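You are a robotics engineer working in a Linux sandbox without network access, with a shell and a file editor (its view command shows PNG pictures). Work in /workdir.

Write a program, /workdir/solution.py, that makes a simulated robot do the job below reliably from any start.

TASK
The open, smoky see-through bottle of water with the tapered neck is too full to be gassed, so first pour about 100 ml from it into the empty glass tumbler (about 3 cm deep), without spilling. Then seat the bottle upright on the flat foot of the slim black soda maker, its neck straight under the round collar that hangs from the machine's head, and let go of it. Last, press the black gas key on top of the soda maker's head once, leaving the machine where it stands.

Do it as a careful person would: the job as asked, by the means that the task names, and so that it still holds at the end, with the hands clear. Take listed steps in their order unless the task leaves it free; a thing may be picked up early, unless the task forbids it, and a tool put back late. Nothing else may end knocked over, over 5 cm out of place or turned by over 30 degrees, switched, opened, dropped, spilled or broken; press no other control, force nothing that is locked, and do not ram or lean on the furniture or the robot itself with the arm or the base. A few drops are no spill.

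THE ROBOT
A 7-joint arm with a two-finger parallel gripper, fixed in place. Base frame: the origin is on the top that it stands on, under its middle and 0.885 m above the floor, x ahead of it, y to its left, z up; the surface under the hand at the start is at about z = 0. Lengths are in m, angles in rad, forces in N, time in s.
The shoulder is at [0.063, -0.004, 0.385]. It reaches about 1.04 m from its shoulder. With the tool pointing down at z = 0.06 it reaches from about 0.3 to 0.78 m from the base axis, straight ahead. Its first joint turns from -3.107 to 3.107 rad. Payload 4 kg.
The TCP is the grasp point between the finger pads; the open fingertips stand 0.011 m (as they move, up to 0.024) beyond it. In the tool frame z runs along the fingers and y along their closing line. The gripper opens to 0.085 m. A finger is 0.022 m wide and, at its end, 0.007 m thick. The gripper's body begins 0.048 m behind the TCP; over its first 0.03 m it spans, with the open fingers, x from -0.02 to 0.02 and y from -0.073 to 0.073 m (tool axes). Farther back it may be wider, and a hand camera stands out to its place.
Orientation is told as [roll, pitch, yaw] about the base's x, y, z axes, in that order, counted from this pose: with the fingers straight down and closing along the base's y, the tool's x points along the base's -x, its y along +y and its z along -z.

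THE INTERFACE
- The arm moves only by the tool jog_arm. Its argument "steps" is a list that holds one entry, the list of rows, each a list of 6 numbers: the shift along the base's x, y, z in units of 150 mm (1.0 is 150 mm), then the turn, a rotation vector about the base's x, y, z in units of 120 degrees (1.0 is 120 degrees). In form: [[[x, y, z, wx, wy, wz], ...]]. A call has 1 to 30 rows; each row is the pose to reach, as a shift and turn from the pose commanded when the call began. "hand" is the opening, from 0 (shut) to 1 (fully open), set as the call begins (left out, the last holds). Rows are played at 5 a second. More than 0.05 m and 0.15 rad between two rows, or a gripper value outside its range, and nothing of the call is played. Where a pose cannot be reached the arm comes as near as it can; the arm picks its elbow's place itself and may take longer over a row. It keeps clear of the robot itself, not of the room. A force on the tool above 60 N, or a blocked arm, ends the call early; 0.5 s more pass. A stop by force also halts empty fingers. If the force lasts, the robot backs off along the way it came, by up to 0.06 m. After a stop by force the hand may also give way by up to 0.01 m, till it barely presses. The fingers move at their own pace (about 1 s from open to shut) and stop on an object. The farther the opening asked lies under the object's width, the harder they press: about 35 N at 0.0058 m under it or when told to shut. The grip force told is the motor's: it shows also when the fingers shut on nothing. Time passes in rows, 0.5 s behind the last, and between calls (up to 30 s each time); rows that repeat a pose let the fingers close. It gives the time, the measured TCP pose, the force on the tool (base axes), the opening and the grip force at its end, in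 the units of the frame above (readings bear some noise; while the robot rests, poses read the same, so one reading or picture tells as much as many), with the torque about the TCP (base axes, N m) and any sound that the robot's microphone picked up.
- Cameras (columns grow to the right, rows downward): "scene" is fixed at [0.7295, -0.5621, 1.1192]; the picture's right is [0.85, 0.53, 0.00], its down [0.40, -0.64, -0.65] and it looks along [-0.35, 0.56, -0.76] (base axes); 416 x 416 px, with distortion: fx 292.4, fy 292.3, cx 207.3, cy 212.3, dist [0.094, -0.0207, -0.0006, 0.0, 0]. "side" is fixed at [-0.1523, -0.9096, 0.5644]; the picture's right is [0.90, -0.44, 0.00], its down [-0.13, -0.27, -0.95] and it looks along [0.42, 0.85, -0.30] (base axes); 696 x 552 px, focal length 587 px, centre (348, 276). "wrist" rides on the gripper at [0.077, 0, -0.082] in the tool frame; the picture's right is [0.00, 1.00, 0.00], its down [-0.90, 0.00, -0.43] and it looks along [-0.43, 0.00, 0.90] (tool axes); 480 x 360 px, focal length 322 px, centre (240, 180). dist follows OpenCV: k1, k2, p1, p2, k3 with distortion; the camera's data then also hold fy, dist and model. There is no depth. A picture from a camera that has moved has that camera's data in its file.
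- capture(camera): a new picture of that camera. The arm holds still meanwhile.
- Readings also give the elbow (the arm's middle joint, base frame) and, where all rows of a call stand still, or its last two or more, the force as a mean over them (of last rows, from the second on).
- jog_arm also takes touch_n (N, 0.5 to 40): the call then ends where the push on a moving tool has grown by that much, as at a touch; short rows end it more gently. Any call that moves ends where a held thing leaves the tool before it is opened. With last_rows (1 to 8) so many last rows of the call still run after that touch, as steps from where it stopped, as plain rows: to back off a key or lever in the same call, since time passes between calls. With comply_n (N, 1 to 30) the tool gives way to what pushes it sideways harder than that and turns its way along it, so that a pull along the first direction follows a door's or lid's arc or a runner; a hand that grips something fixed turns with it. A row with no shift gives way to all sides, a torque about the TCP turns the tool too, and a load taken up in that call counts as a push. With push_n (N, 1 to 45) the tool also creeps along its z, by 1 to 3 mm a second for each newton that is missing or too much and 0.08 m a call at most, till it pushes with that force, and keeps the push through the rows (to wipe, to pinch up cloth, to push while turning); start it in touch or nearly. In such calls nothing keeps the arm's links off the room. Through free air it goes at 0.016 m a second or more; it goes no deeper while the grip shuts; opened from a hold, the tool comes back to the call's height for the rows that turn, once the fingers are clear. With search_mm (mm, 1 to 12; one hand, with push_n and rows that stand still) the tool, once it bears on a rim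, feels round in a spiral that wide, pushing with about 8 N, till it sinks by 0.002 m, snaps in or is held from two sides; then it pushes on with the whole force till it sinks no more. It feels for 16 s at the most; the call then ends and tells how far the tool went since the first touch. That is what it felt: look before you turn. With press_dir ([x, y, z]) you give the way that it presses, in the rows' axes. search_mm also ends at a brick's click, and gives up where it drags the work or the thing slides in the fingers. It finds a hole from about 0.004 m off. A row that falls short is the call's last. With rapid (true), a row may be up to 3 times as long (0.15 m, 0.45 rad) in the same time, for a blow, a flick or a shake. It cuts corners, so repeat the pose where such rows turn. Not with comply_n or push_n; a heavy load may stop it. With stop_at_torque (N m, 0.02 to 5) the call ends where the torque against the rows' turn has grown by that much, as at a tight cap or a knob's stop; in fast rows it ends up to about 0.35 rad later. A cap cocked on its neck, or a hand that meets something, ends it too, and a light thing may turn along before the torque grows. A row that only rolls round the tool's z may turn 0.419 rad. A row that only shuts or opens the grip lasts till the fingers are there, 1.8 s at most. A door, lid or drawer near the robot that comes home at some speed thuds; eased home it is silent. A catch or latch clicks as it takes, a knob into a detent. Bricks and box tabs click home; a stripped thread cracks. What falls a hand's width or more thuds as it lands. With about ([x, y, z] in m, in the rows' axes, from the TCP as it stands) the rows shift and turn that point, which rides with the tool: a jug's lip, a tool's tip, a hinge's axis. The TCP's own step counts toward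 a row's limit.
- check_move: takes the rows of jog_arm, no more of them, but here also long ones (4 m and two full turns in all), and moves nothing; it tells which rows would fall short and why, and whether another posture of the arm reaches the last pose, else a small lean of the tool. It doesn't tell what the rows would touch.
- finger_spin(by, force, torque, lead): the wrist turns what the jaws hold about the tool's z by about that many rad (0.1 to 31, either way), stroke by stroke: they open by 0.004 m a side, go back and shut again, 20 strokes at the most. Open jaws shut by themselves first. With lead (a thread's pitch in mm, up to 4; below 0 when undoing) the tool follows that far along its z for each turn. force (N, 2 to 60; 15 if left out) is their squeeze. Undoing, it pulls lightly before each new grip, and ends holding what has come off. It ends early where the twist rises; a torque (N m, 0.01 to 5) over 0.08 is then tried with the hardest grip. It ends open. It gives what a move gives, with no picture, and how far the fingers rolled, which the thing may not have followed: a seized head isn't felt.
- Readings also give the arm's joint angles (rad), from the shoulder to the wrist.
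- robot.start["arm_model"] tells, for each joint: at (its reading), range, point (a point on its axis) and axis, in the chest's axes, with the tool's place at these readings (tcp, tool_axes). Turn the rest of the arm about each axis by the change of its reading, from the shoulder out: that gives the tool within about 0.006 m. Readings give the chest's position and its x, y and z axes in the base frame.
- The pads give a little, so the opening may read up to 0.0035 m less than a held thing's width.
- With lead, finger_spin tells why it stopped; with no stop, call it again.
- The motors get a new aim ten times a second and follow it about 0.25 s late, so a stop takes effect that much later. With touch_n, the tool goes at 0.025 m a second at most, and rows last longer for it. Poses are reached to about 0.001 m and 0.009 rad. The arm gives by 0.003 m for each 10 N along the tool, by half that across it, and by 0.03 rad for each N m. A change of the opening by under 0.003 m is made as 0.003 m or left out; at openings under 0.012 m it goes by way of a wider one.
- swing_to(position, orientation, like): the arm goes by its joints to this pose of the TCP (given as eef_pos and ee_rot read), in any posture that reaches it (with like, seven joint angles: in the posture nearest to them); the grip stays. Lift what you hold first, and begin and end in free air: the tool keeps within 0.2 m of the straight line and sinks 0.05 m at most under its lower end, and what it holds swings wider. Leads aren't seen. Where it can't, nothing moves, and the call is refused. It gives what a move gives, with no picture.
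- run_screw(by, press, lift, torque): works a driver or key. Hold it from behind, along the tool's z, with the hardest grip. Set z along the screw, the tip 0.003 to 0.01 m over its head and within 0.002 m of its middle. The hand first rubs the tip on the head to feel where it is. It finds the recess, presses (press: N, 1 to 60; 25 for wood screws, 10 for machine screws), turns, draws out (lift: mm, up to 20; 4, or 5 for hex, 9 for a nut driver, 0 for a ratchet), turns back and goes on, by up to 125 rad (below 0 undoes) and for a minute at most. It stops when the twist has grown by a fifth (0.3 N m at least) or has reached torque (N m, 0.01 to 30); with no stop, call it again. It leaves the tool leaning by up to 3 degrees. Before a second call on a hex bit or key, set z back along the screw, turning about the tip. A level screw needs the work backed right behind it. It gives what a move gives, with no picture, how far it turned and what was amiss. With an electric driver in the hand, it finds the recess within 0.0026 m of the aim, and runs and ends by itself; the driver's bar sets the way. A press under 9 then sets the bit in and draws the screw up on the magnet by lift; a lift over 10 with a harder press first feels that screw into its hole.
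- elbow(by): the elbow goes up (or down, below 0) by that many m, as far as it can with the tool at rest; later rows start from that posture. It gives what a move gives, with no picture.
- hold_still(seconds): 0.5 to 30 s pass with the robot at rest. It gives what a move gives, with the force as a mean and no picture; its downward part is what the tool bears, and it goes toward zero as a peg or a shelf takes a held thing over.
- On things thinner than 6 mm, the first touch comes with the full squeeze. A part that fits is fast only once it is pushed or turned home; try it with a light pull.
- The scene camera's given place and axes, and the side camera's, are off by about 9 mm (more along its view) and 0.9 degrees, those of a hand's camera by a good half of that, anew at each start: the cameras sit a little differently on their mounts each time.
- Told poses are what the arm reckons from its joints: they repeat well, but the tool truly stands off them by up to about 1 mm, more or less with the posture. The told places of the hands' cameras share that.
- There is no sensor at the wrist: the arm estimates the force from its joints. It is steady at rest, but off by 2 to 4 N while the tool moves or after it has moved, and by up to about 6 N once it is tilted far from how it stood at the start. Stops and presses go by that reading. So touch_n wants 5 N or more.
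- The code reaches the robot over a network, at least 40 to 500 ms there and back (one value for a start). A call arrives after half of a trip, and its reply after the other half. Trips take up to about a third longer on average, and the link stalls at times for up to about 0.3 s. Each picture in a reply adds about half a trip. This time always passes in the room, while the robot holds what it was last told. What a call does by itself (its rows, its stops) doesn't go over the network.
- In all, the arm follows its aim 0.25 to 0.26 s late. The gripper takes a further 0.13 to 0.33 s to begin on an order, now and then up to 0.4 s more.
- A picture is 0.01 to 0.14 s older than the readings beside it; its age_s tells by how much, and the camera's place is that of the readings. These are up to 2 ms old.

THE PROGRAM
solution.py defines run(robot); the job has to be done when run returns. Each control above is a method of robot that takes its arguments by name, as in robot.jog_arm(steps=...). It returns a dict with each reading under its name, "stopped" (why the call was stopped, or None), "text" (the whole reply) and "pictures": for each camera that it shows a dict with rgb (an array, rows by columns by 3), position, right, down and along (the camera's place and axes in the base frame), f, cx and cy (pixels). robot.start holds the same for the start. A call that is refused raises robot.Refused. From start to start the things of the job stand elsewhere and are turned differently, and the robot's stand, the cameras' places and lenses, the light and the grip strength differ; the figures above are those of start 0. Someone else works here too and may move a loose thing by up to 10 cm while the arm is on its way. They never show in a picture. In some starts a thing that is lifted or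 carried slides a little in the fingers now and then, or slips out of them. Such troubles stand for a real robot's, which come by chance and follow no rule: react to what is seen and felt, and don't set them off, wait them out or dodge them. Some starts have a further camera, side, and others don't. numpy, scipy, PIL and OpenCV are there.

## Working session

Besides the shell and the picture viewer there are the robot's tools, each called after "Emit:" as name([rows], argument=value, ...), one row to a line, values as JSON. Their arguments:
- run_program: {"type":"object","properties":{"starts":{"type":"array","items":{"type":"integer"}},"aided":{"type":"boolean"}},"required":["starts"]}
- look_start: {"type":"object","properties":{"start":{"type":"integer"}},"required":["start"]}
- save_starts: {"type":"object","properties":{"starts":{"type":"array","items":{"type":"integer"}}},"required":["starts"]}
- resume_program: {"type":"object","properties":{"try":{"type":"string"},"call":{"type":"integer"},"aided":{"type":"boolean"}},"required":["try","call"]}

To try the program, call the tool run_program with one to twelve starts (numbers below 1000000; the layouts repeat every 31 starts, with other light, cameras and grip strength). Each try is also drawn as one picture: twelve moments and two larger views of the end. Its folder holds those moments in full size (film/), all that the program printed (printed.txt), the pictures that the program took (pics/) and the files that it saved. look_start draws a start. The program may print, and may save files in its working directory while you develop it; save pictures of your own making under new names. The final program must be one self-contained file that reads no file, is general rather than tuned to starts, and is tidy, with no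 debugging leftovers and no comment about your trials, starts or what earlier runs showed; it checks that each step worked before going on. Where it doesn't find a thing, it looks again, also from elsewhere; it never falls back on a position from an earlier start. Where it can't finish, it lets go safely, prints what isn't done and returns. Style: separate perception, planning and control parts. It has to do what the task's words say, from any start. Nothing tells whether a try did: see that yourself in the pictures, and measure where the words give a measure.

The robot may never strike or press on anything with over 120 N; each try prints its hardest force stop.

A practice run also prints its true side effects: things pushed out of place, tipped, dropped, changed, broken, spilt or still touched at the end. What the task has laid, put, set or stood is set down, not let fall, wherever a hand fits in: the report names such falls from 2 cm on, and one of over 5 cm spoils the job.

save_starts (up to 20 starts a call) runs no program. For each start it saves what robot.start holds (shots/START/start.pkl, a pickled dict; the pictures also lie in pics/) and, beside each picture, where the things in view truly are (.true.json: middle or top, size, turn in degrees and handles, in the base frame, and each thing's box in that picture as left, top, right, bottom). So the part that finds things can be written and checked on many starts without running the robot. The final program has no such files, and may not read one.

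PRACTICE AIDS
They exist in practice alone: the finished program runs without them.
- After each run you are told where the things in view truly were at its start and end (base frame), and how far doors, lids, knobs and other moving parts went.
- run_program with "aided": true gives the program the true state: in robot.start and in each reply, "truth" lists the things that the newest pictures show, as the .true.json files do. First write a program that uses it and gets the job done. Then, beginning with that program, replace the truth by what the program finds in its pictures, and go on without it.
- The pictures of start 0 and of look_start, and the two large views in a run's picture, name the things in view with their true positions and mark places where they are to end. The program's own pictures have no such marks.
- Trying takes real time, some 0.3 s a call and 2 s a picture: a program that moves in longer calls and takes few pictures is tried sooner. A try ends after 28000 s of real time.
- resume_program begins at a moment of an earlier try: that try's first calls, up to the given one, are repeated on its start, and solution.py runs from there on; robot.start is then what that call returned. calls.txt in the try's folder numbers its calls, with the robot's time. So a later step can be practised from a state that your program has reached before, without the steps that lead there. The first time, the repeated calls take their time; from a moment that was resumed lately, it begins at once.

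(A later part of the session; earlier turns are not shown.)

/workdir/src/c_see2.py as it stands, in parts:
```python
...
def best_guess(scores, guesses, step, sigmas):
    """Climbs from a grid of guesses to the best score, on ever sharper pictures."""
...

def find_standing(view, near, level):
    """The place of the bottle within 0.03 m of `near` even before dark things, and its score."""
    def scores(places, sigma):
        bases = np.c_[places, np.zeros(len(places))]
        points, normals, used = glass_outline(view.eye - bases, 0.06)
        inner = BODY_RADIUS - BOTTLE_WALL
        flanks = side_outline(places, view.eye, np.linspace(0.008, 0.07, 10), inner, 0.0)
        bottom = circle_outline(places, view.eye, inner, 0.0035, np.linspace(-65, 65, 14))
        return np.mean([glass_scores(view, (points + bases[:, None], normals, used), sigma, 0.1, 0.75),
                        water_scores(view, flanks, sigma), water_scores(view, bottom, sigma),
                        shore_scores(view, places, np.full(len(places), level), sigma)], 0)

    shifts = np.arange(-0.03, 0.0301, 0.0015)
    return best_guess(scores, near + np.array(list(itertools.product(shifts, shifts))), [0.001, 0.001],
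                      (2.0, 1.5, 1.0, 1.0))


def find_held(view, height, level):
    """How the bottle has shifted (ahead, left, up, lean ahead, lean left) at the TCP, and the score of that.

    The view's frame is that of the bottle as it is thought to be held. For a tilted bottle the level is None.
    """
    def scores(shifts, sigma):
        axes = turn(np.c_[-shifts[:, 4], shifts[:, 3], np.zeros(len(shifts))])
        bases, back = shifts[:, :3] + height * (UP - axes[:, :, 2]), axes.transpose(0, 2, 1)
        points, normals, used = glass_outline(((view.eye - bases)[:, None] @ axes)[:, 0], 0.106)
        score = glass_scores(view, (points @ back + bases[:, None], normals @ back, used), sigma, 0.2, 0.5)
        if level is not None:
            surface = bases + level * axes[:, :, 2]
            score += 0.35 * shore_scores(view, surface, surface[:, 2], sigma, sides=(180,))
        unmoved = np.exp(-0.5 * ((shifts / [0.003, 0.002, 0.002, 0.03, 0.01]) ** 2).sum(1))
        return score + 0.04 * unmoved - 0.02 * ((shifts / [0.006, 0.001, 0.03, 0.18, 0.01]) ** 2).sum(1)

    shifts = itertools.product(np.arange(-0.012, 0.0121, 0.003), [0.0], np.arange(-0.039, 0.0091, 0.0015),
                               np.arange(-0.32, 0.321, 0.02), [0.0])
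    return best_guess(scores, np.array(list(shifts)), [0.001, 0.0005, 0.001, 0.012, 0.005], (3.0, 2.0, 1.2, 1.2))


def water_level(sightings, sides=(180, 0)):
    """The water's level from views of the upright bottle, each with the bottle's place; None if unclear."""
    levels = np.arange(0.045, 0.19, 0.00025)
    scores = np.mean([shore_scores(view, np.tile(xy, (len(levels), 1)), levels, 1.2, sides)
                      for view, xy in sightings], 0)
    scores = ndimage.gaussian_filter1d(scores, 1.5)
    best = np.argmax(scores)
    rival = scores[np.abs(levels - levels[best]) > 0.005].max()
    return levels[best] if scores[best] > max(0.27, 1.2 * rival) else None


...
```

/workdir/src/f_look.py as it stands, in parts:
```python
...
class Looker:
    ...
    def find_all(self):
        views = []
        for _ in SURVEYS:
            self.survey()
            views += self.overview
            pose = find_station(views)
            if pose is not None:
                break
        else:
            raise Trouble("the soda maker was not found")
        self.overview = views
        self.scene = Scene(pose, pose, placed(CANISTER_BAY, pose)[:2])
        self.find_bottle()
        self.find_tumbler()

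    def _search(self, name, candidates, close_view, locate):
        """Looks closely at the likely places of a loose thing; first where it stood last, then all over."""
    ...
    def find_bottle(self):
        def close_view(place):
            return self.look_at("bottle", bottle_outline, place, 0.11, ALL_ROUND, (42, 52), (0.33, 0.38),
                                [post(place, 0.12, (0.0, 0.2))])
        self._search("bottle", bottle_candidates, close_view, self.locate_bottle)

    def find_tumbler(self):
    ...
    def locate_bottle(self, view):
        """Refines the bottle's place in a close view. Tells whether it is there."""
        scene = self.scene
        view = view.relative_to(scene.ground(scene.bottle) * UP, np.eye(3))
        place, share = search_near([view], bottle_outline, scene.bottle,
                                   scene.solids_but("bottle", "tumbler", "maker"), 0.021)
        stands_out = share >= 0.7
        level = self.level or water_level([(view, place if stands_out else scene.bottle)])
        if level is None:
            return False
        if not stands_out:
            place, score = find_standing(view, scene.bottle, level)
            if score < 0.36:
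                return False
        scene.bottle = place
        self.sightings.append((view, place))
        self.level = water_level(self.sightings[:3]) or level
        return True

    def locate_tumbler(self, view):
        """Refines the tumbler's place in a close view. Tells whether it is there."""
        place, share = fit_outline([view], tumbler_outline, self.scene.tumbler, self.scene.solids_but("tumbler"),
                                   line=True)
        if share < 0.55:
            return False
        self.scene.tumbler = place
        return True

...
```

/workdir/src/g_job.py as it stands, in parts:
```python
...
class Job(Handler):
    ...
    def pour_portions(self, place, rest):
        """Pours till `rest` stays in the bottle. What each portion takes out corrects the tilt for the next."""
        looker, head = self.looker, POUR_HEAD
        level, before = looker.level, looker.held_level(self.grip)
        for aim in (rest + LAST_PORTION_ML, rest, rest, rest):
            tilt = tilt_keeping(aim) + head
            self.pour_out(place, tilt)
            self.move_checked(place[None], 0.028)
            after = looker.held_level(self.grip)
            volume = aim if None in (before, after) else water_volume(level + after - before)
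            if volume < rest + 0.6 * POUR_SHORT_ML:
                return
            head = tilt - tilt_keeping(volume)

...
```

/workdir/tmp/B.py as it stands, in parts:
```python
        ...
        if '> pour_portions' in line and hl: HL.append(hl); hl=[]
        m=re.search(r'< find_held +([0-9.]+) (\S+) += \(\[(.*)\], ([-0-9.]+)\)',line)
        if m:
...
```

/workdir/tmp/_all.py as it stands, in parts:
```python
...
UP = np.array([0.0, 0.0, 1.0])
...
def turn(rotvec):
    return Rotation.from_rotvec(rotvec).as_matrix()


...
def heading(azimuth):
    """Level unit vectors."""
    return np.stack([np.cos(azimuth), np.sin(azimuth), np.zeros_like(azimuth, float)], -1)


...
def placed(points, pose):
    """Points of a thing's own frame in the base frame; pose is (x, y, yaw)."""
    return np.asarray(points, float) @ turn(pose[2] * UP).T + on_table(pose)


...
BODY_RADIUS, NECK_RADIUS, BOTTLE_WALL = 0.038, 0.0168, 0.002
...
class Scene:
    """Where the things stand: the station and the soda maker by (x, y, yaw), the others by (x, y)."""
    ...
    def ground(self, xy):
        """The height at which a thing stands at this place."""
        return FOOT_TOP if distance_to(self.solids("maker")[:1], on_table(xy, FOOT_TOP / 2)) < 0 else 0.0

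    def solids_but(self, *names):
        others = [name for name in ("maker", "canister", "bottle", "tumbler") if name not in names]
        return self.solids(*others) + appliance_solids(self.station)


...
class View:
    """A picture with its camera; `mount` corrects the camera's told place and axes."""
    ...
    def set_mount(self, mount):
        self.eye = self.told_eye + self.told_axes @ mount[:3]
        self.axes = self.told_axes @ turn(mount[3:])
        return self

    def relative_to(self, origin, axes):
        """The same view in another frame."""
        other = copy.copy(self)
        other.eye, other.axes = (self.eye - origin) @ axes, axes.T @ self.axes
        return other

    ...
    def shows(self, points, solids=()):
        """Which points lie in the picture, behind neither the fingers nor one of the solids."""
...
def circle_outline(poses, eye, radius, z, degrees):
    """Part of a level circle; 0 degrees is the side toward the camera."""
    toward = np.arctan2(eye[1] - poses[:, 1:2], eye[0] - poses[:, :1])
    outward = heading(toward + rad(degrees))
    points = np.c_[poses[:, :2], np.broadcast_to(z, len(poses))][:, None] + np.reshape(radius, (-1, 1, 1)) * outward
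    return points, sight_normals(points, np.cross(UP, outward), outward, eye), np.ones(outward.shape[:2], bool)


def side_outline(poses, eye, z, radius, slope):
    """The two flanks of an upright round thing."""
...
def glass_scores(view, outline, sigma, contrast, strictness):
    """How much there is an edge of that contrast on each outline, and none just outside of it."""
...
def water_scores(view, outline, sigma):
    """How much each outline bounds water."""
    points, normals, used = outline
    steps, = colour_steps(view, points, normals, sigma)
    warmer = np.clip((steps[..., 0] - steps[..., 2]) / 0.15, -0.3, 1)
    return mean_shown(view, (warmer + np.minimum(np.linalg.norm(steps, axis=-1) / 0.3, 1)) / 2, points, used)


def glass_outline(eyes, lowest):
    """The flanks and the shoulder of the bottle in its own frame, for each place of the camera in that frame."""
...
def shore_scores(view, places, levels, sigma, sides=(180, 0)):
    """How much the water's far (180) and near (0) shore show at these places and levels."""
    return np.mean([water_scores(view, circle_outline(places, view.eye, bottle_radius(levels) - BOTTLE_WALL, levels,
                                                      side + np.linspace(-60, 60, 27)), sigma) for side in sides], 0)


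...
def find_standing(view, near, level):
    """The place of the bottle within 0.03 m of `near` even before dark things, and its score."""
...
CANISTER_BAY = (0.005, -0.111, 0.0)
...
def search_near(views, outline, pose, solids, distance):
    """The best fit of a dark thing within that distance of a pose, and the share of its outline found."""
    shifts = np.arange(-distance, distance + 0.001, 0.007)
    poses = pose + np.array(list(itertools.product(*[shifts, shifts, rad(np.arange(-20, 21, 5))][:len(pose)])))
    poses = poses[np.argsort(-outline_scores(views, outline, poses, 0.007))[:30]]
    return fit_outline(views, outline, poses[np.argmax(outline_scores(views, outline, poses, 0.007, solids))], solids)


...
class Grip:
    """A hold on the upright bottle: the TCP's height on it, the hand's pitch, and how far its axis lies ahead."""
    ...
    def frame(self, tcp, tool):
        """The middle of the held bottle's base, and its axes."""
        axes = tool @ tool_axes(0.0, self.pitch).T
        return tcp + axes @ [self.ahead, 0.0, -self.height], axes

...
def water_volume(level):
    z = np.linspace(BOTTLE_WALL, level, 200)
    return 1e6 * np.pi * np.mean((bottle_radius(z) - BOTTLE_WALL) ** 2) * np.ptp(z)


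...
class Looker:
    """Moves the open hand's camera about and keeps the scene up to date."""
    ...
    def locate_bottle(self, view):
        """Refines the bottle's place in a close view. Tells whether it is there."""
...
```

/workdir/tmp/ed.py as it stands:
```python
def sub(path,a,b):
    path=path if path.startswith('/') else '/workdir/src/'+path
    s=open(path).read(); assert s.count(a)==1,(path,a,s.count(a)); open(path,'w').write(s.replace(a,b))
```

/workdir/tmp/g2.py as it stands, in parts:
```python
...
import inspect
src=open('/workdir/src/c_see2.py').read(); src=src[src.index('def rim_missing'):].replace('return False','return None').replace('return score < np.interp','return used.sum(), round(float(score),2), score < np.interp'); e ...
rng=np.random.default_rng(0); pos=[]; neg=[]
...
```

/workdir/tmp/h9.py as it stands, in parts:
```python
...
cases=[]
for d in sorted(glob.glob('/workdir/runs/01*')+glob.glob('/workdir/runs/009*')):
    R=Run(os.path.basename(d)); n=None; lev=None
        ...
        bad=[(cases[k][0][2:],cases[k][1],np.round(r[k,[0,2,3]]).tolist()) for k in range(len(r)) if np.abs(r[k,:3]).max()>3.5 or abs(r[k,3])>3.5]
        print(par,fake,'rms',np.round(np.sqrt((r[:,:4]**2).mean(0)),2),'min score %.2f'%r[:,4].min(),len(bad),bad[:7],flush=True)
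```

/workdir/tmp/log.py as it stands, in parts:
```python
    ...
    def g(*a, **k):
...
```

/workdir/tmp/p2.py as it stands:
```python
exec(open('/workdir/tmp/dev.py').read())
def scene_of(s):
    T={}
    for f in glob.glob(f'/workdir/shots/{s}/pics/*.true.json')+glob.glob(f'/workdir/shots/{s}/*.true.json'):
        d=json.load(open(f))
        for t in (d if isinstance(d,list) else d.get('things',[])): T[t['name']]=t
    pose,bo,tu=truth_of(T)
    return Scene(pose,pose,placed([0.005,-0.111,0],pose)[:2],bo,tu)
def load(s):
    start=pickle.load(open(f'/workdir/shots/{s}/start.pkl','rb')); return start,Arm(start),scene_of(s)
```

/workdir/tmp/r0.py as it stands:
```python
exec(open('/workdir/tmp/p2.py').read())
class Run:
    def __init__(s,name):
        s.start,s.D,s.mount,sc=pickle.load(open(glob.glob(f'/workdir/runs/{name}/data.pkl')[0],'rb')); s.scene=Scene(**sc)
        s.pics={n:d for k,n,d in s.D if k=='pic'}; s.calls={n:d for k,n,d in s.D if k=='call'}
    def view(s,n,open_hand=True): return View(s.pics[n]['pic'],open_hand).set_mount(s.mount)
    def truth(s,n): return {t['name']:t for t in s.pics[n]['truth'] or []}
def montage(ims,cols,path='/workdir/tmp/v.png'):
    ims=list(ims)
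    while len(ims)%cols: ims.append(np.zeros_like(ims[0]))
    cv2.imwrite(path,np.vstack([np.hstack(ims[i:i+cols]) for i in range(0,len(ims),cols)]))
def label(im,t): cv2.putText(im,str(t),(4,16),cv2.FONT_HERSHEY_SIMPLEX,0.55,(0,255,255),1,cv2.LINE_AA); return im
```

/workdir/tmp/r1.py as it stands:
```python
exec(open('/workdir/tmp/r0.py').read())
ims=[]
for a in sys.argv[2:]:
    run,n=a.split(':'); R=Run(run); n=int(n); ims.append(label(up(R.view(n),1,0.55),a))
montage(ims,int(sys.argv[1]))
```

View /workdir/tmp/v.png

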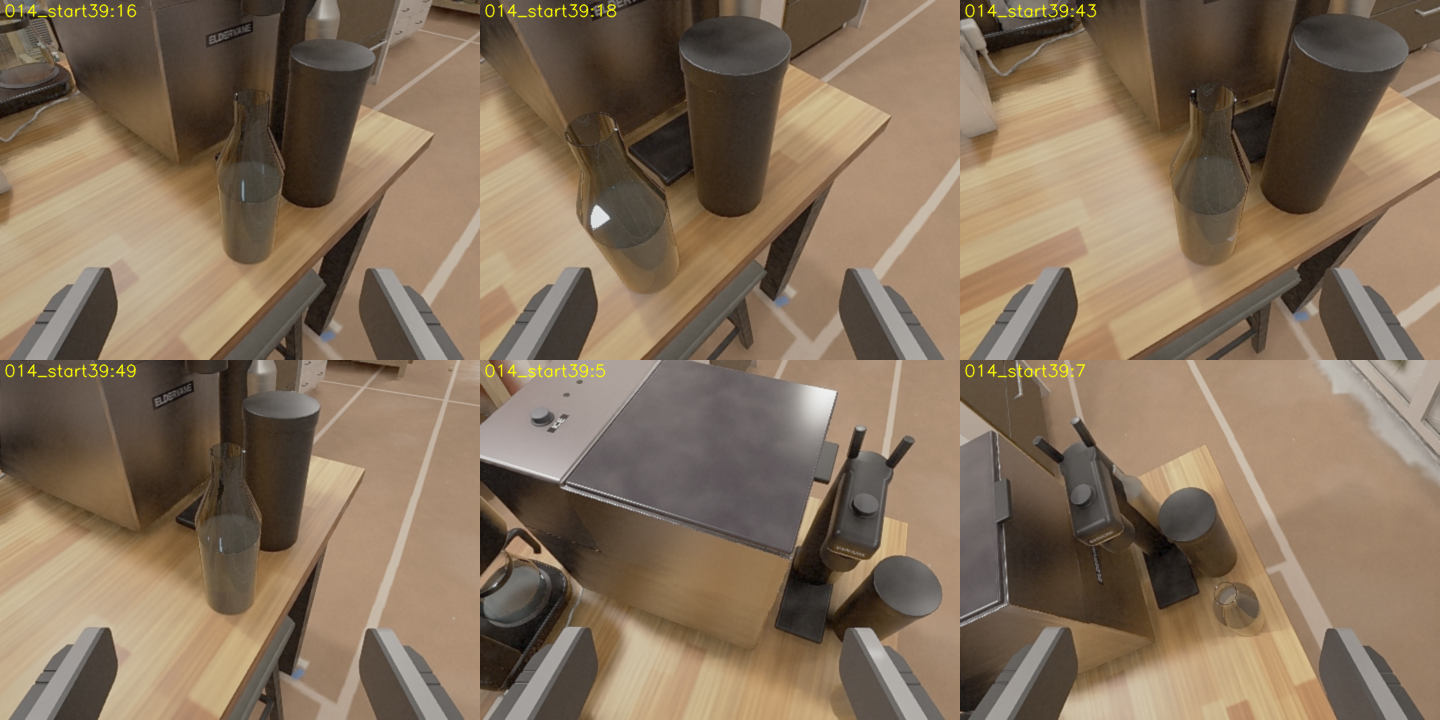

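```bash
cd /workdir && cat > tmp/s6.py <<'E'
"""locate_bottle on all logged views, with perturbed priors, level known or not"""
exec(open('/workdir/tmp/r0.py').read())
import os,re
from multiprocessing import Pool
warnings.simplefilter('ignore'); cv2.setNumThreads(1)
cases=[]
for d in sorted(glob.glob('/workdir/runs/01[0-9]*')+glob.glob('/workdir/runs/02[0-9]*')):
    name=os.path.basename(d); R=Run(name); n=None; lev=0.1175; poured=False; L=open(d+'/log.txt').read().split('\n'); canister=R.scene.canister
    after=[float(m.group(1)) for l in L for m in [re.search(r'< water_level   = (0.0[0-9]+)',l)] if m]
    for line in L:
        m=re.search(r'#(\d+) picture',line)
        if m: n=int(m.group(1))
        if '> pour_out' in line and after: lev=after[-1]
        if '< locate_bottle' in line and R.truth(n).get('soda bottle'):
            T=R.truth(n)['soda bottle']; v=R.view(n)
            if v.shows(np.array([T['centre']])).all(): cases.append((name,n,R.pics[n]['pic'],R.mount,R.scene,lev,np.array(T['centre'][:2])))
cases=cases[::int(sys.argv[1])]
def one(k):
    name,n,pic,mount,scene,lev,true=cases[k]; rng=np.random.default_rng(k); out=[]; v=View(pic).set_mount(mount)
    foot=scene.ground(true)>0
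    for known,off in ((1,0.012),(0,0.012),(1,rng.uniform(0.035,0.1))):
        L=Looker(None,None); L.scene=copy.copy(scene); L.scene.bottle=true+(0.005 if foot and off<0.02 else off)*heading(rng.uniform(0,7))[:2]; L.level=lev if known else None
        ok=L.locate_bottle(v); out.append((ok,np.linalg.norm(L.scene.bottle-true)*1000,(L.level or 0)-lev,foot,getattr(L,'note','')))
    return out
with Pool(2) as P: res=P.map(one,range(len(cases)))
print(len(cases))
for j,t in enumerate(('known','unknown','far')):
    miss=[(cases[k][0][1:],cases[k][1],'F'*int(r[j][3]),r[j][4]) for k,r in enumerate(res) if not r[j][0]]
    bad=[(cases[k][0][1:],cases[k][1],round(r[j][1]),round(r[j][2]*1000),r[j][4]) for k,r in enumerate(res) if r[j][0] and (r[j][1]>4.5 or abs(r[j][2])>0.003)]
    print(t,'not found',len(miss),miss[:12] if j<2 else '','\n   wrong',len(bad),bad[:16])
E
OMP_NUM_THREADS=1 timeout 570 python tmp/s6.py 1 | sed 's/_start/_/g'
```

```text
346
known not found 1 [('14_39', 47, '', '')] 
   wrong 2 [('12_10', 16, 5, -1, ''), ('14_42', 47, 1, -26, '')]
unknown not found 16 [('10_0', 100, '', ''), ('11_1', 43, '', ''), ('11_1', 85, '', ''), ('11_1', 98, '', ''), ('11_8', 25, '', ''), ('11_8', 49, '', ''), ('12_10', 26, '', ''), ('12_4', 20, '', ''), ('13_13', 28, '', ''), ('13_14', 28, '', ''), ('13_14', 81, '', ''), ('14_31', 27, '', '')] 
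   wrong 17 [('10_16', 46, 9, -4, ''), ('10_16', 93, 6, -7, ''), ('11_8', 15, 9, 9, ''), ('11_8', 30, 7, -4, ''), ('11_8', 85, 11, -7, ''), ('11_9', 104, 5, -4, ''), ('12_10', 16, 6, -2, ''), ('12_10', 31, 9, -3, ''), ('12_6', 135, 5, -3, ''), ('13_13', 144, 5, -4, ''), ('13_13', 148, 4, 4, ''), ('13_15', 115, 4, -3, ''), ('13_17', 105, 5, -2, ''), ('14_39', 16, 6, 5, ''), ('14_39', 20, 10, 13, ''), ('14_39', 41, 23, 14, '')]
far not found 286  
   wrong 21 [('11_5', 20, 65, 0, ''), ('11_8', 30, 73, 0, ''), ('11_9', 46, 72, 33, ''), ('12_11', 114, 110, -18, ''), ('12_12', 16, 8, -2, ''), ('12_4', 16, 78, 0, ''), ('12_4', 20, 19, 0, ''), ('12_4', 112, 5, -3, ''), ('12_4', 137, 25, -12, ''), ('12_6', 21, 66, 0, ''), ('12_6', 61, 5, -2, ''), ('12_7', 59, 66, 0, ''), ('12_7', 92, 9, -4, ''), ('13_14', 81, 73, 0, ''), ('13_15', 115, 102, 0, ''), ('13_18', 49, 70, 0, '')]
```

```bash
cd /workdir && cat > tmp/s7.py <<'E'
src=open('/workdir/tmp/s6.py').read().split("def one(k)")[0]
exec(src)
def terms(view,places,level,sigma=1.0):
    bases = np.c_[places, np.zeros(len(places))]
    points, normals, used = glass_outline(view.eye - bases, 0.06)
    inner = BODY_RADIUS - BOTTLE_WALL
    flanks = side_outline(places, view.eye, np.linspace(0.008, 0.07, 10), inner, 0.0)
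    bottom = circle_outline(places, view.eye, inner, 0.0035, np.linspace(-65, 65, 14))
    lv=np.full(len(places), level)
    return np.array([glass_scores(view, (points + bases[:, None], normals, used), sigma, 0.1, 0.75),
                        water_scores(view, tuple(p[:,:10] for p in flanks), sigma),water_scores(view, tuple(p[:,10:] for p in flanks), sigma), water_scores(view, bottom, sigma),
                        shore_scores(view, places, lv, sigma,(180,)),shore_scores(view, places, lv, sigma,(0,))])[:,0]
def one(k):
    name,n,pic,mount,scene,lev,true=cases[k]; rng=np.random.default_rng(k); out=[]; v0=View(pic).set_mount(mount)
    foot=scene.ground(true)>0
    for off in (0.012,rng.uniform(0.045,0.1),rng.uniform(0.06,0.08)):
        near=true+(0.005 if foot and off<0.02 else off)*heading(rng.uniform(0,7))[:2]
        v=v0.relative_to(scene.ground(near)*UP,np.eye(3))
        p1,share=search_near([v], bottle_outline, near, scene.solids_but("bottle", "tumbler", "maker"), 0.021)
        p2,score=find_standing(v,near,lev)
        out.append(dict(k=k,name=name,n=n,foot=foot,off=off,e1=np.linalg.norm(p1-true)*1000,share=share,e2=np.linalg.norm(p2-true)*1000,score=score,t1=terms(v,p1[None],lev),t2=terms(v,p2[None],lev),d=np.linalg.norm(v.eye[:2]-true)))
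    return out
if __name__=='__main__':
    with Pool(2) as P: res=sum(P.map(one,range(len(cases))),[])
    pickle.dump(res,open('/workdir/tmp/s7.pkl','wb'))
E
OMP_NUM_THREADS=1 timeout 570 python tmp/s7.py 1; python - <<'E'
import pickle,numpy as np
np.set_printoptions(precision=2,suppress=True,linewidth=200)
r=pickle.load(open('/workdir/tmp/s7.pkl','rb'))
print('outline wrong with share>=0.6')
for x in r:
    if x['e1']>5 and x['share']>=0.66: print(x['name'],x['n'],'%.0f'%x['e1'],'%.2f'%x['share'],x['t1'],'d %.2f'%x['d'])
print('standing wrong')
for x in r:
    if x['e2']>5 and x['score']>=0.35 and x['share']<0.7: print(x['name'],x['n'],'F'*int(x['foot']),'off %.0f e %.0f'%(x['off']*1000,x['e2']),'%.2f'%x['score'],x['t2'],'d %.2f'%x['d'])
print('standing right, low')
for x in r:
    if x['e2']<=5 and x['score']<0.44 and x['share']<0.7 and x['off']<0.02: print(x['name'],x['n'],'F'*int(x['foot']),'e %.0f'%(x['e2']),'%.2f'%x['score'],x['t2'],'d %.2f'%x['d'],'e1 %.0f %.2f'%(x['e1'],x['share']))
t=np.array([x['t2'] for x in r if x['e2']<=5]); print(np.percentile(t,[0,1,5,50],axis=0))
E
```

```text
outline wrong with share>=0.6
012_start4 112 20 0.67 [0.28 0.38 0.53 0.24 0.12 0.29] d 0.14
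012_start4 137 96 0.67 [0.2  0.28 0.13 0.05 0.15 0.11] d 0.18
012_start7 115 43 0.68 [0.27 0.59 0.23 0.18 0.33 0.16] d 0.17
standing wrong
010_start0 125 F off 67 e 36 0.35 [0.19 0.69 0.48 0.54 0.09 0.09] d 0.17
011_start1 85  off 71 e 69 0.35 [0.2  0.   0.91 0.11 0.4  0.14] d 0.13
011_start1 98  off 97 e 129 0.37 [0.35 0.71 0.22 0.32 0.11 0.55] d 0.13
011_start3 55  off 63 e 70 0.35 [0.2  0.84 0.   0.08 0.55 0.17] d 0.17
011_start5 16  off 71 e 64 0.35 [0.29 0.34 0.75 0.26 0.4  0.22] d 0.27
011_start5 20  off 91 e 65 0.36 [0.21 0.69 0.24 0.55 0.23 0.21] d 0.16
011_start5 47  off 80 e 72 0.37 [0.18 0.   0.89 0.33 0.17 0.18] d 0.17
011_start5 86  off 100 e 76 0.35 [0.16 0.   0.85 0.21 0.34 0.18] d 0.12
011_start8 15  off 78 e 113 0.45 [0.3  0.75 0.41 0.64 0.27 0.31] d 0.28
011_start8 25  off 47 e 76 0.37 [0.23 0.91 0.   0.24 0.21 0.17] d 0.17
011_start8 30  off 76 e 73 0.37 [0.25 0.91 0.   0.16 0.4  0.11] d 0.12
011_start9 46  off 91 e 72 0.38 [0.21 0.   0.78 0.39 0.21 0.19] d 0.14
011_start9 46  off 72 e 72 0.38 [0.21 0.   0.78 0.39 0.21 0.19] d 0.14
012_start12 23  off 99 e 68 0.36 [0.23 0.9  0.   0.25 0.03 0.21] d 0.19
012_start12 23  off 70 e 69 0.38 [0.22 0.91 0.   0.26 0.03 0.34] d 0.19
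012_start12 81 F off 72 e 31 0.36 [0.2  0.59 0.46 0.6  0.07 0.15] d 0.18
012_start4 16  off 85 e 78 0.40 [0.26 0.67 0.49 0.47 0.44 0.12] d 0.25
012_start4 60  off 80 e 71 0.35 [0.22 0.   0.91 0.17 0.09 0.28] d 0.19
012_start6 21  off 90 e 66 0.38 [0.16 0.47 0.56 0.65 0.18 0.21] d 0.17
012_start7 59  off 54 e 66 0.41 [0.25 0.78 0.53 0.49 0.17 0.31] d 0.17
013_start13 23  off 76 e 76 0.37 [0.23 0.91 0.   0.27 0.12 0.16] d 0.16
013_start13 40  off 62 e 73 0.37 [0.17 0.86 0.   0.3  0.4  0.06] d 0.12
013_start13 148 F off 72 e 95 0.35 [0.24 0.9  0.25 0.35 0.24 0.24] d 0.13
013_start14 18  off 68 e 71 0.38 [0.28 0.33 0.34 0.59 0.39 0.22] d 0.22
013_start14 23  off 66 e 96 0.36 [0.19 0.   0.88 0.17 0.47 0.07] d 0.16
013_start14 54  off 72 e 78 0.39 [0.23 0.   0.91 0.31 0.22 0.15] d 0.12
013_start14 81  off 64 e 41 0.44 [0.18 0.61 0.65 0.77 0.21 0.18] d 0.16
013_start14 86  off 66 e 71 0.36 [0.2  0.   0.89 0.21 0.11 0.31] d 0.12
013_start14 86  off 74 e 71 0.36 [0.2  0.   0.89 0.21 0.11 0.31] d 0.12
013_start15 115 F off 91 e 102 0.36 [0.17 0.01 0.84 0.56 0.1  0.09] d 0.17
013_start17 26  off 60 e 74 0.36 [0.18 0.91 0.   0.19 0.13 0.3 ] d 0.13
013_start18 30  off 73 e 77 0.36 [0.21 0.   0.55 0.33 0.37 0.41] d 0.12
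013_start18 49  off 89 e 70 0.36 [0.08 0.91 0.   0.39 0.15 0.17] d 0.17
013_start18 49  off 70 e 70 0.36 [0.08 0.91 0.   0.39 0.15 0.17] d 0.17
013_start18 90  off 64 e 44 0.40 [0.2  0.7  0.43 0.64 0.14 0.27] d 0.16
013_start18 95  off 64 e 71 0.36 [0.22 0.91 0.   0.16 0.21 0.25] d 0.12
013_start19 21  off 56 e 66 0.36 [0.2  0.87 0.16 0.56 0.21 0.13] d 0.17
013_start19 21  off 69 e 66 0.36 [0.2  0.88 0.16 0.56 0.21 0.12] d 0.17
014_start31 22  off 65 e 70 0.38 [0.36 0.87 0.   0.13 0.36 0.14] d 0.17
014_start31 25  off 63 e 85 0.36 [0.35 0.81 0.36 0.3  0.26 0.12] d 0.17
014_start39 20  off 74 e 72 0.40 [0.27 0.65 0.33 0.59 0.27 0.24] d 0.20
014_start39 43  off 61 e 72 0.42 [0.3  0.68 0.37 0.57 0.36 0.2 ] d 0.19
014_start39 47  off 70 e 71 0.37 [0.23 0.69 0.   0.43 0.16 0.23] d 0.08
014_start39 49  off 49 e 5 0.51 [0.34 0.77 0.57 0.58 0.51 0.36] d 0.29
014_start39 49  off 66 e 32 0.40 [0.28 0.84 0.69 0.34 0.27 0.13] d 0.29
014_start40 16  off 61 e 33 0.37 [0.27 0.81 0.3  0.39 0.46 0.12] d 0.24
014_start40 24  off 79 e 70 0.39 [0.2  0.7  0.55 0.55 0.19 0.16] d 0.17
014_start42 22  off 78 e 93 0.39 [0.19 0.91 0.   0.32 0.38 0.07] d 0.16
014_start44 26  off 97 e 112 0.44 [0.16 0.   0.9  0.57 0.   0.39] d 0.17
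014_start44 31  off 86 e 72 0.38 [0.2  0.89 0.   0.25 0.43 0.03] d 0.13
014_start44 31  off 79 e 103 0.38 [0.12 0.   0.9  0.54 0.08 0.  ] d 0.13
standing right, low
013_start13 144 F e 4 0.40 [0.31 0.5  0.5  0.25 0.65 0.41] d 0.17 e1 9 0.61
013_start13 148 F e 1 0.44 [0.37 0.23 0.35 0.32 0.86 0.69] d 0.13 e1 5 0.61
013_start13 157 F e 4 0.41 [0.21 0.61 0.22 0.4  0.72 0.56] d 0.17 e1 3 0.48
014_start31 27  e 2 0.41 [0.48 0.31 0.24 0.32 0.63 0.51] d 0.12 e1 2 0.70
014_start39 22  e 2 0.41 [0.36 0.33 0.24 0.28 0.66 0.74] d 0.14 e1 24 0.26
014_start39 47  e 1 0.29 [0.31 0.   0.11 0.23 0.59 0.48] d 0.08 e1 18 0.33
[[0.21 0.   0.1  0.18 0.23 0.25]
 [0.26 0.18 0.15 0.22 0.44 0.33]
 [0.31 0.3  0.24 0.26 0.54 0.43]
 [0.46 0.43 0.32 0.44 0.78 0.65]]
```

```bash
cd /workdir && python - <<'E'
import pickle,numpy as np
np.set_printoptions(precision=2,suppress=True,linewidth=200)
r=pickle.load(open('/workdir/tmp/s7.pkl','rb'))
for nm,f in (('shore',lambda t:t[4:].mean()),('shore+glass',lambda t:(t[4:].sum()+t[0])/3),('shore+2glass',lambda t:(t[4:].sum()+2*t[0])/4)):
  print(nm)
  print(' outline right',np.sort([f(x['t1']) for x in r if x['e1']<=5 and x['share']>=0.7])[:12])
  print(' stand right',np.sort([f(x['t2']) for x in r if x['e2']<=5 and x['share']<0.7 and x['off']<0.02])[:12])
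  print(' stand right all',np.sort([f(x['t2']) for x in r if x['e2']<=5  and x['off']<0.02])[:12])
  print(' stand wrong',[(round(a,2),round(b)) for a,b in sorted([(float(f(x['t2'])),float(x['e2'])) for x in r if x['e2']>5])[-14:]])
E
```

```text
shore
 outline right [0.24 0.39 0.43 0.44 0.44 0.45 0.45 0.46 0.46 0.49 0.49 0.49]
 stand right [0.53 0.54 0.57 0.6  0.6  0.63 0.63 0.63 0.64 0.64 0.64 0.64]
 stand right all [0.28 0.32 0.39 0.45 0.47 0.47 0.48 0.48 0.48 0.49 0.49 0.5 ]
 stand wrong [(0.4, 20), (0.4, 5), (0.41, 118), (0.41, 89), (0.41, 68), (0.41, 89), (0.41, 115), (0.43, 5), (0.45, 87), (0.47, 115), (0.49, 101), (0.51, 74), (0.59, 100), (0.64, 5)]
shore+glass
 outline right [0.32 0.36 0.39 0.45 0.46 0.46 0.46 0.47 0.47 0.47 0.48 0.48]
 stand right [0.46 0.46 0.5  0.53 0.53 0.54 0.54 0.54 0.55 0.55 0.55 0.55]
 stand right all [0.35 0.38 0.41 0.43 0.44 0.44 0.44 0.45 0.46 0.46 0.46 0.46]
 stand wrong [(0.35, 89), (0.35, 64), (0.37, 112), (0.39, 115), (0.39, 87), (0.4, 86), (0.4, 74), (0.4, 115), (0.4, 101), (0.4, 5), (0.42, 87), (0.45, 5), (0.48, 100), (0.54, 5)]
shore+2glass
 outline right [0.32 0.36 0.39 0.44 0.44 0.45 0.45 0.46 0.46 0.46 0.46 0.47]
 stand right [0.42 0.42 0.42 0.47 0.48 0.48 0.49 0.49 0.5  0.51 0.51 0.51]
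 stand right all [0.38 0.39 0.39 0.4  0.41 0.41 0.41 0.42 0.42 0.42 0.42 0.42]
 stand wrong [(0.34, 93), (0.35, 97), (0.36, 101), (0.36, 114), (0.37, 115), (0.38, 115), (0.39, 5), (0.39, 87), (0.4, 112), (0.41, 87), (0.42, 86), (0.42, 100), (0.47, 5), (0.49, 5)]
```

```bash
cd /workdir && python - <<'E'
exec(open('/workdir/tmp/ed.py').read())
s=open('src/c_see2.py').read()
a=s.index('def find_standing('); b=s.index('def find_held(')
s=s[:a]+'''def find_standing(view, near, level):
    """The place of the bottle within 0.03 m of `near` even before dark things, or None. The level may be None."""
    def shores(places, sigma):
        return shore_scores(view, places, np.full(len(places), level), sigma)

    def scores(places, sigma):
        bases = np.c_[places, np.zeros(len(places))]
        points, normals, used = glass_outline(view.eye - bases, 0.06)
        inner = BODY_RADIUS - BOTTLE_WALL
        flanks = side_outline(places, view.eye, np.linspace(0.008, 0.07, 10), inner, 0.0)
        bottom = circle_outline(places, view.eye, inner, 0.0035, np.linspace(-65, 65, 14))
        return (glass_scores(view, (points + bases[:, None], normals, used), sigma, 0.1, 0.75)
                + water_scores(view, flanks, sigma) + water_scores(view, bottom, sigma)
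                + (0.0 if level is None else shores(places, sigma))) / 4

    shifts = np.arange(-0.03, 0.0301, 0.0015)
    place, score = best_guess(scores, near + np.array(list(itertools.product(shifts, shifts))), [0.001, 0.001],
                              (2.0, 1.5, 1.0, 1.0))
    if level is None:
        level = water_level([(view, place)])
        return None if level is None else find_standing(view, place, level)
    return place if score > 0.36 and shores(place[None], 1.0)[0] > 0.45 else None


'''+s[b:]
open('src/c_see2.py','w').write(s)
s=open('src/f_look.py').read()
a=s.index('        stands_out = share'); b=s.index('    def locate_tumbler')
s=s[:a]+'''        if share < 0.7:
            place = find_standing(view, scene.bottle, self.level)
        if place is None:
            return False
        sightings = self.sightings[-2:] + [(view, place)]
        level = water_level(sightings) or self.level
        if level is not None:
            scene.bottle, self.sightings, self.level = place, sightings, level
        return level is not None

'''+s[b:]
open('src/f_look.py','w').write(s)
sub('f_look.py','''        self.overview = views
        self.scene = Scene(pose, pose, placed(CANISTER_BAY, pose)[:2])
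        self.find_bottle()
        self.find_tumbler()
''','''        self.scene = Scene(pose, pose, placed(CANISTER_BAY, pose)[:2])
        for find in (self.find_bottle, self.find_tumbler):
            self.overview = views
            find()
''')
sub('/workdir/tmp/s6.py','''if '> pour_out' in line and after: lev=after[-1]''','''if '> pour_out' in line and after: lev=after[-1]
        if name=='014_start31': lev=0.1175''')
sub('/workdir/tmp/s6.py',"re.search(r'< water_level   = (0.0[0-9]+)',l)","re.search(r'< water_level   = (0.0[0-9]+)',l)")
E
OMP_NUM_THREADS=1 timeout 570 python tmp/s6.py 1 | sed 's/_start/_/g'
```

```text
346
known not found 1 [('14_39', 47, '', '')] 
   wrong 2 [('12_10', 16, 5, -1, ''), ('14_42', 47, 1, -26, '')]
unknown not found 22 [('11_8', 108, 'F', ''), ('12_11', 114, 'F', ''), ('12_4', 20, '', ''), ('12_6', 135, 'F', ''), ('12_7', 115, 'F', ''), ('13_13', 28, '', ''), ('13_13', 144, 'F', ''), ('13_13', 157, 'F', ''), ('13_14', 28, '', ''), ('13_14', 81, '', ''), ('13_14', 109, 'F', ''), ('13_15', 115, 'F', '')] 
   wrong 6 [('11_8', 85, 5, -4, ''), ('12_10', 16, 6, -2, ''), ('12_10', 26, 21, -19, ''), ('12_10', 31, 9, -3, ''), ('13_13', 148, 14, -10, ''), ('14_42', 47, 1, -26, '')]
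far not found 305  
   wrong 3 [('12_11', 114, 110, -18, ''), ('12_12', 16, 8, -2, ''), ('14_39', 16, 9, -1, '')]
```

```bash
cd /workdir && grep -n -E "#47 |#48 |> pour_out|water_level" runs/014_start42/log.txt | sed -E 's/ +/ /g' | cut -c1-120 | head -24; cat > tmp/h12.py <<'E'
exec(open('/workdir/tmp/r0.py').read())
import os,re
from multiprocessing import Pool
cv2.setNumThreads(1)
def fh(view, height, level, P):
    def scores(shifts, sigma):
        axes = turn(np.c_[-shifts[:, 4], shifts[:, 3], np.zeros(len(shifts))])
        bases, back = shifts[:, :3] + height * (UP - axes[:, :, 2]), axes.transpose(0, 2, 1)
        points, normals, used = glass_outline(((view.eye - bases)[:, None] @ axes)[:, 0], 0.106)
        score = glass_scores(view, (points @ back + bases[:, None], normals @ back, used), sigma, 0.2, 0.5)
        if level is not None:
            surface = bases + level * axes[:, :, 2]
            score += P['far'] * shore_scores(view, surface, surface[:, 2], sigma, sides=(180,))
            if P['near']: score += P['near'] * shore_scores(view, surface, surface[:, 2], sigma, sides=(0,))
        unmoved = np.exp(-0.5 * ((shifts / [0.003, 0.002, 0.002, 0.03, 0.01]) ** 2).sum(1))
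        return score + 0.04 * unmoved - 0.02 * ((shifts / [P['sa'], 0.001, 0.03, P['sl'], 0.01]) ** 2).sum(1)
    shifts = itertools.product(np.arange(-0.018, 0.0241, 0.003), [0.0], np.arange(-0.039, 0.0091, 0.0015), np.arange(-0.32, 0.321, 0.02), [0.0])
    return best_guess(scores, np.array(list(shifts)), [0.001, 0.0005, 0.001, 0.012, 0.005], (3.0, 2.0, 1.2, 1.2))
cases=[]
for d in sorted(glob.glob('/workdir/runs/01*')):
    R=Run(os.path.basename(d)); n=None; lev=None; c=0
    for line in open(d+'/log.txt'):
        m=re.search(r'#(\d+) picture',line)
        if m: n=int(m.group(1))
        m=re.search(r'< find_held +([0-9.]+) (\S+) += \(\[(.*)\], ',line)
        if m and m.group(2)!='None' and R.truth(n).get('soda bottle'):
            s=np.array(eval(m.group(3))); c+=1
            if c%6==0 or (np.abs(s[[0,2,3]])>[0.0025,0.0025,0.052]).any(): cases.append((os.path.basename(d),n,R.mount,R.pics[n],float(m.group(2)),R.truth(n)['soda bottle']))
def one(a):
    k,P=a
    name,n,mount,p,lev,T=cases[k]; g=Grip(**p['grip']); base,axes=g.frame(p['tcp'],p['axes'])
    s,sc=fh(View(p['pic'],False).set_mount(mount).relative_to(base,axes),g.height,lev,P)
    ax=turn([-s[4],s[3],0]); c=s[:3]+g.height*(UP-ax[:,2])+0.111*ax[:,2]
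    e=(c-(np.array(T['centre'])-base)@axes)*1000; dt=np.degrees(np.arccos(min(1,(axes@ax[:,2])[2])))-T['tilt']
    return [*e,dt,sc]
print(len(cases))
with Pool(2) as Q:
  for P in (dict(far=.35,near=0,sa=0.006,sl=0.18),dict(far=.35,near=0,sa=0.015,sl=0.12),dict(far=.3,near=0.3,sa=0.015,sl=0.18),dict(far=.3,near=0.3,sa=0.015,sl=0.1),dict(far=.35,near=0,sa=0.02,sl=0.07)):
        r=np.array(Q.map(one,[(k,P) for k in range(len(cases))]))
        bad=[(cases[k][0][1:].replace('start',''),cases[k][1],np.round(r[k,[0,2,3]]).astype(int).tolist()) for k in range(len(r)) if np.abs(r[k,:3]).max()>3.5 or abs(r[k,3])>3.5]
        print(P,'rms',np.round(np.sqrt((r[:,:4]**2).mean(0)),2),'min score %.2f'%r[:,4].min(),len(bad),bad[:9],flush=True)
E
OMP_NUM_THREADS=1 timeout 570 python tmp/h12.py
```

```text
31: 42.9 < water_level = 0.1168 cpu 0.0
32: 42.9 < water_level = 0.1168 cpu 0.0
57: 59.7 < water_level = 0.1170 cpu 0.0
67: 65.7 < water_level = 0.1175 cpu 0.0
78: 68.0 < water_level = 0.1175 cpu 0.0
104: 88.5 < water_level = 0.1175 cpu 0.0
122: 110.6 < water_level = 0.1175 cpu 0.0
129: 116.8 . #47 picture wrist soda bottle [0.43, 0.08, 0.111] tumbler [0.34, -0.012, 0.046] 
132: 116.8 < water_level = 0.1175 cpu 0.0
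140: 119.0 . #48 rows 3 tcp [0.3846, 0.1329, 0.0827] F [1.2, -1.9, 0.9] op 0.0851 gf 0 
144: 119.0 < water_level = 0.1175 cpu 0.0
163: 129.1 < water_level sides=(180) = 0.1155 cpu 0.0
165: 129.1 > pour_out [0.4439, 0.0469, 0.015, -1.0472] 1.4502 
197: 162.4 < water_level sides=(180) = 0.0968 cpu 0.0
199: 162.4 > pour_out [0.4439, 0.0469, 0.015, -1.0472] 1.4647 
231: 195.6 < water_level sides=(180) = 0.0908 cpu 0.0
243: 206.8 < water_level = 0.0928 cpu 0.0
244: 206.8 < water_level = 0.0928 cpu 0.0
273: 233.2 < water_level = 0.0928 cpu 0.0
283: 239.2 < water_level = 0.0923 cpu 0.0
295: 241.4 < water_level = 0.0923 cpu 0.0
321: 261.5 < water_level = 0.0923 cpu 0.0
336: 265.5 < water_level = 0.0923 cpu 0.0
394: 311.9 < water_level = 0.0923 cpu 0.0
85
{'far': 0.35, 'near': 0, 'sa': 0.006, 'sl': 0.18} rms [1.23 0.66 1.01 1.16] min score 0.68 1 [('12_11', 61, [-1, -1, 4])]
{'far': 0.35, 'near': 0, 'sa': 0.015, 'sl': 0.12} rms [1.16 0.66 1.   1.01] min score 0.68 0 []
{'far': 0.3, 'near': 0.3, 'sa': 0.015, 'sl': 0.18} rms [1.13 0.63 1.05 1.1 ] min score 0.78 0 []
{'far': 0.3, 'near': 0.3, 'sa': 0.015, 'sl': 0.1} rms [1.14 0.64 1.03 1.02] min score 0.78 0 []
{'far': 0.35, 'near': 0, 'sa': 0.02, 'sl': 0.07} rms [1.19 0.66 1.02 1.04] min score 0.68 0 []
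```

```bash
cd /workdir && python - <<'E'
exec(open('/workdir/tmp/r0.py').read())
R=Run('014_start42'); v=R.view(47); xy=np.array(R.truth(47)['soda bottle']['centre'][:2])
levels=np.arange(0.045,0.19,0.00025)
for sides in ((180,),(0,),(180,0)):
    sc=ndimage.gaussian_filter1d(shore_scores(v,np.tile(xy,(len(levels),1)),levels,1.2,sides),1.5)
    pk=[k for k in range(1,len(sc)-1) if sc[k]>sc[k-1] and sc[k]>=sc[k+1]]; pk.sort(key=lambda k:-sc[k]); print(sides,[(round(float(levels[k]),4),round(float(sc[k]),2)) for k in pk[:4]])
print(re.findall(r'.*#47 .*\n.*\n.*\n.*',open('runs/014_start42/log.txt').read())[0]) if (re:=__import__('re')) else 0
E
python tmp/r1.py 1 014_start42:47
```

```text
(180,) [(0.0905, 0.4), (0.1158, 0.27), (0.1295, 0.25), (0.118, 0.23)]
(0,) [(0.1178, 0.33), (0.0845, 0.29), (0.091, 0.29), (0.0938, 0.28)]
(180, 0) [(0.0908, 0.34), (0.118, 0.28), (0.1333, 0.24), (0.1298, 0.22)]
 116.8            . #47 picture wrist  soda bottle [0.43, 0.08, 0.111]  tumbler [0.34, -0.012, 0.046] 
 116.8                < fit_outline bottle_outline [0.4297, 0.073]  = ([0.429, 0.0811], 0.8889) cpu 0.0
 116.8              < search_near bottle_outline [0.4297, 0.08] 0.0210  = ([0.429, 0.0811], 0.8889) cpu 0.0
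 116.8              < water_level   = 0.1175 cpu 0.0
```

View /workdir/tmp/v.png

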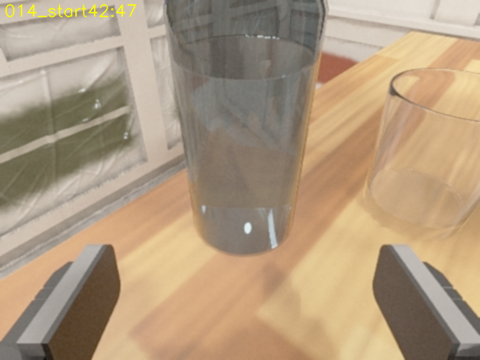

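```bash
cd /workdir && python - <<'E'
exec(open('/workdir/tmp/ed.py').read())
sub('c_see2.py',"max(0.27, 1.2 * rival)","max(0.38, 1.25 * rival)")
sub('c_see2.py',"[0.006, 0.001, 0.03, 0.18, 0.01]","[0.015, 0.001, 0.03, 0.12, 0.01]")
sub('c_see2.py',"np.arange(-0.012, 0.0121, 0.003)","np.arange(-0.018, 0.0241, 0.003)")
sub('g_job.py','''            volume = aim if None in (before, after) else water_volume(level + after - before)
''','''            looker.level = None if None in (before, after) else level + after - before
            volume = aim if looker.level is None else water_volume(looker.level)
''')
E
OMP_NUM_THREADS=1 timeout 570 python tmp/s6.py 1 | sed 's/_start/_/g'; sed -n '/def move(self/,/^# ----/p' src/g_job.py
```

```text
346
known not found 1 [('14_39', 47, '', '')] 
   wrong 1 [('12_10', 16, 5, -1, '')]
unknown not found 26 [('11_8', 108, 'F', ''), ('12_11', 114, 'F', ''), ('12_4', 20, '', ''), ('12_6', 135, 'F', ''), ('12_7', 115, 'F', ''), ('13_13', 28, '', ''), ('13_13', 144, 'F', ''), ('13_13', 157, 'F', ''), ('13_14', 18, '', ''), ('13_14', 28, '', ''), ('13_14', 81, '', ''), ('13_14', 109, 'F', '')] 
   wrong 5 [('11_8', 85, 5, -4, ''), ('12_10', 16, 6, -2, ''), ('12_10', 26, 21, -19, ''), ('12_10', 31, 9, -3, ''), ('13_13', 148, 14, -10, '')]
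far not found 305  
   wrong 3 [('12_11', 114, 110, 0, ''), ('12_12', 16, 8, -2, ''), ('14_39', 16, 9, -1, '')]
    def move(self, position, axes, **options):
        """Moves the held bottle through the tool's poses."""
        stop = self.driver.glide(position, axes, **options)
        if not self.holding:
            raise Setback("the bottle left the fingers")
        if stop:
            raise Setback(f"the bottle's motion was stopped ({stop})")

    def check_grip(self, most):
        """Follows up how the bottle lies in the fingers; it may slide down by `most`. Tells whether it has shifted."""
        shift = self.looker.held_shift(self.grip)
        if shift is None:
            raise Setback("the bottle is not seen in the fingers")
        shift = np.where(np.abs(shift) > [0.0025, np.inf, 0.0025, rad(3), np.inf], shift, 0.0)
        self.grip = self.grip.shifted(shift)
        if (np.abs(np.subtract(astuple(self.grip), astuple(self.meant_grip))) > [most, rad(7), 0.006]).any():
            raise Setback("the bottle slid in the fingers")
        if self.looker.tumbler_doubted:
            raise Setback("the tumbler is not in its place")
        return shift.any()

    def move_checked(self, places, most, **options):
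        """Carries the bottle through the places, and makes up at the last one for its shift in the fingers."""
        for _ in range(4):
            self.move(*self.grip.poses(places), **options)
            if not self.check_grip(most):
                return
            places, options = places[-1:], dict(options, speed=0.05)
        raise Setback("the bottle keeps sliding")

    def grasp(self, grip, azimuth):
        """Takes the bottle from before it, after a last look from close by."""
        driver, place = self.driver, self.standing_place(azimuth)
        self.facing, self.meant_grip = False, grip
        if (driver.glide(*grip.poses(backed_off(place, [APPROACH - 0.01, 0.065])))
                or not self.looker.locate_bottle(self.looker.view())
                or np.linalg.norm(self.scene.bottle - place[:2]) > MOST_SHIFT
                or driver.glide(*grip.poses(backed_off(self.standing_place(azimuth), [0.05, 0.0])), speed=0.05)):
            raise Setback("the bottle is not where it was")
        driver.set_opening(0.0)
        self.grip = grip
        if abs(driver.opening - 2 * BODY_RADIUS) > 0.007:
            raise Setback("the fingers did not close on the bottle")

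    def carry(self, carry, most=0.018):
        """Takes the bottle and carries it, with a look at the grip after each stretch."""
        self.grasp(carry.grip, carry.places[0, 3])
        way = np.r_[0, np.cumsum(np.linalg.norm(np.diff(carry.places, axis=0) * [1, 1, 1, 0.2], axis=1))]
        stretch = np.ceil(way / (way[-1] + 1e-9) * np.ceil(way[-1] / 0.2))
        for part in np.unique(stretch):
            self.move_checked(carry.places[stretch == part], most)

    def lower(self):
        """Lowers the held bottle till it touches."""
        driver, place = self.driver, self.place
        ground = self.scene.ground(place)
        if place[2] > ground + 0.005:
            driver.glide(*self.grip.poses(at_height(place, ground + 0.004)[None]), speed=0.025, touch_n=8.0)
        slid = max(self.grip.height - self.meant_grip.height, 0.0)
        for depth in (0.006, 0.014 + slid):
            if not self.holding or driver.glide(*self.grip.poses(at_height(place, ground - depth)[None]),
                                                speed=0.012, touch_n=6.0):
                return

    def set_down(self):
        """Stands the bottle down if it is in hand, lets go and backs off."""
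        driver = self.driver
        if self.holding:
            self.lower()
        if self.grip is not None:
            self.scene.bottle = self.place[:2]
        place = self.standing_place(self.azimuth)
        if self.holding:
            driver.set_opening(RELEASE_OPENING if place[2] else FULL_OPENING)
        self.grip = None
        end = self.meant_grip.poses(backed_off(place, [APPROACH]))[0][0]
        path = way_out(Space(self.arm, self.scene.solids_but("bottle")), driver.q, driver.tcp, end)
        if driver.glide(path, np.tile(driver.axes, (len(path), 1, 1)), speed=0.07):
            raise Trouble("the hand was stopped as it left the bottle")
        if driver.opening < FULL_OPENING - 0.002:
            driver.set_opening(FULL_OPENING)


# ---------------------------------------------------------------------------
```

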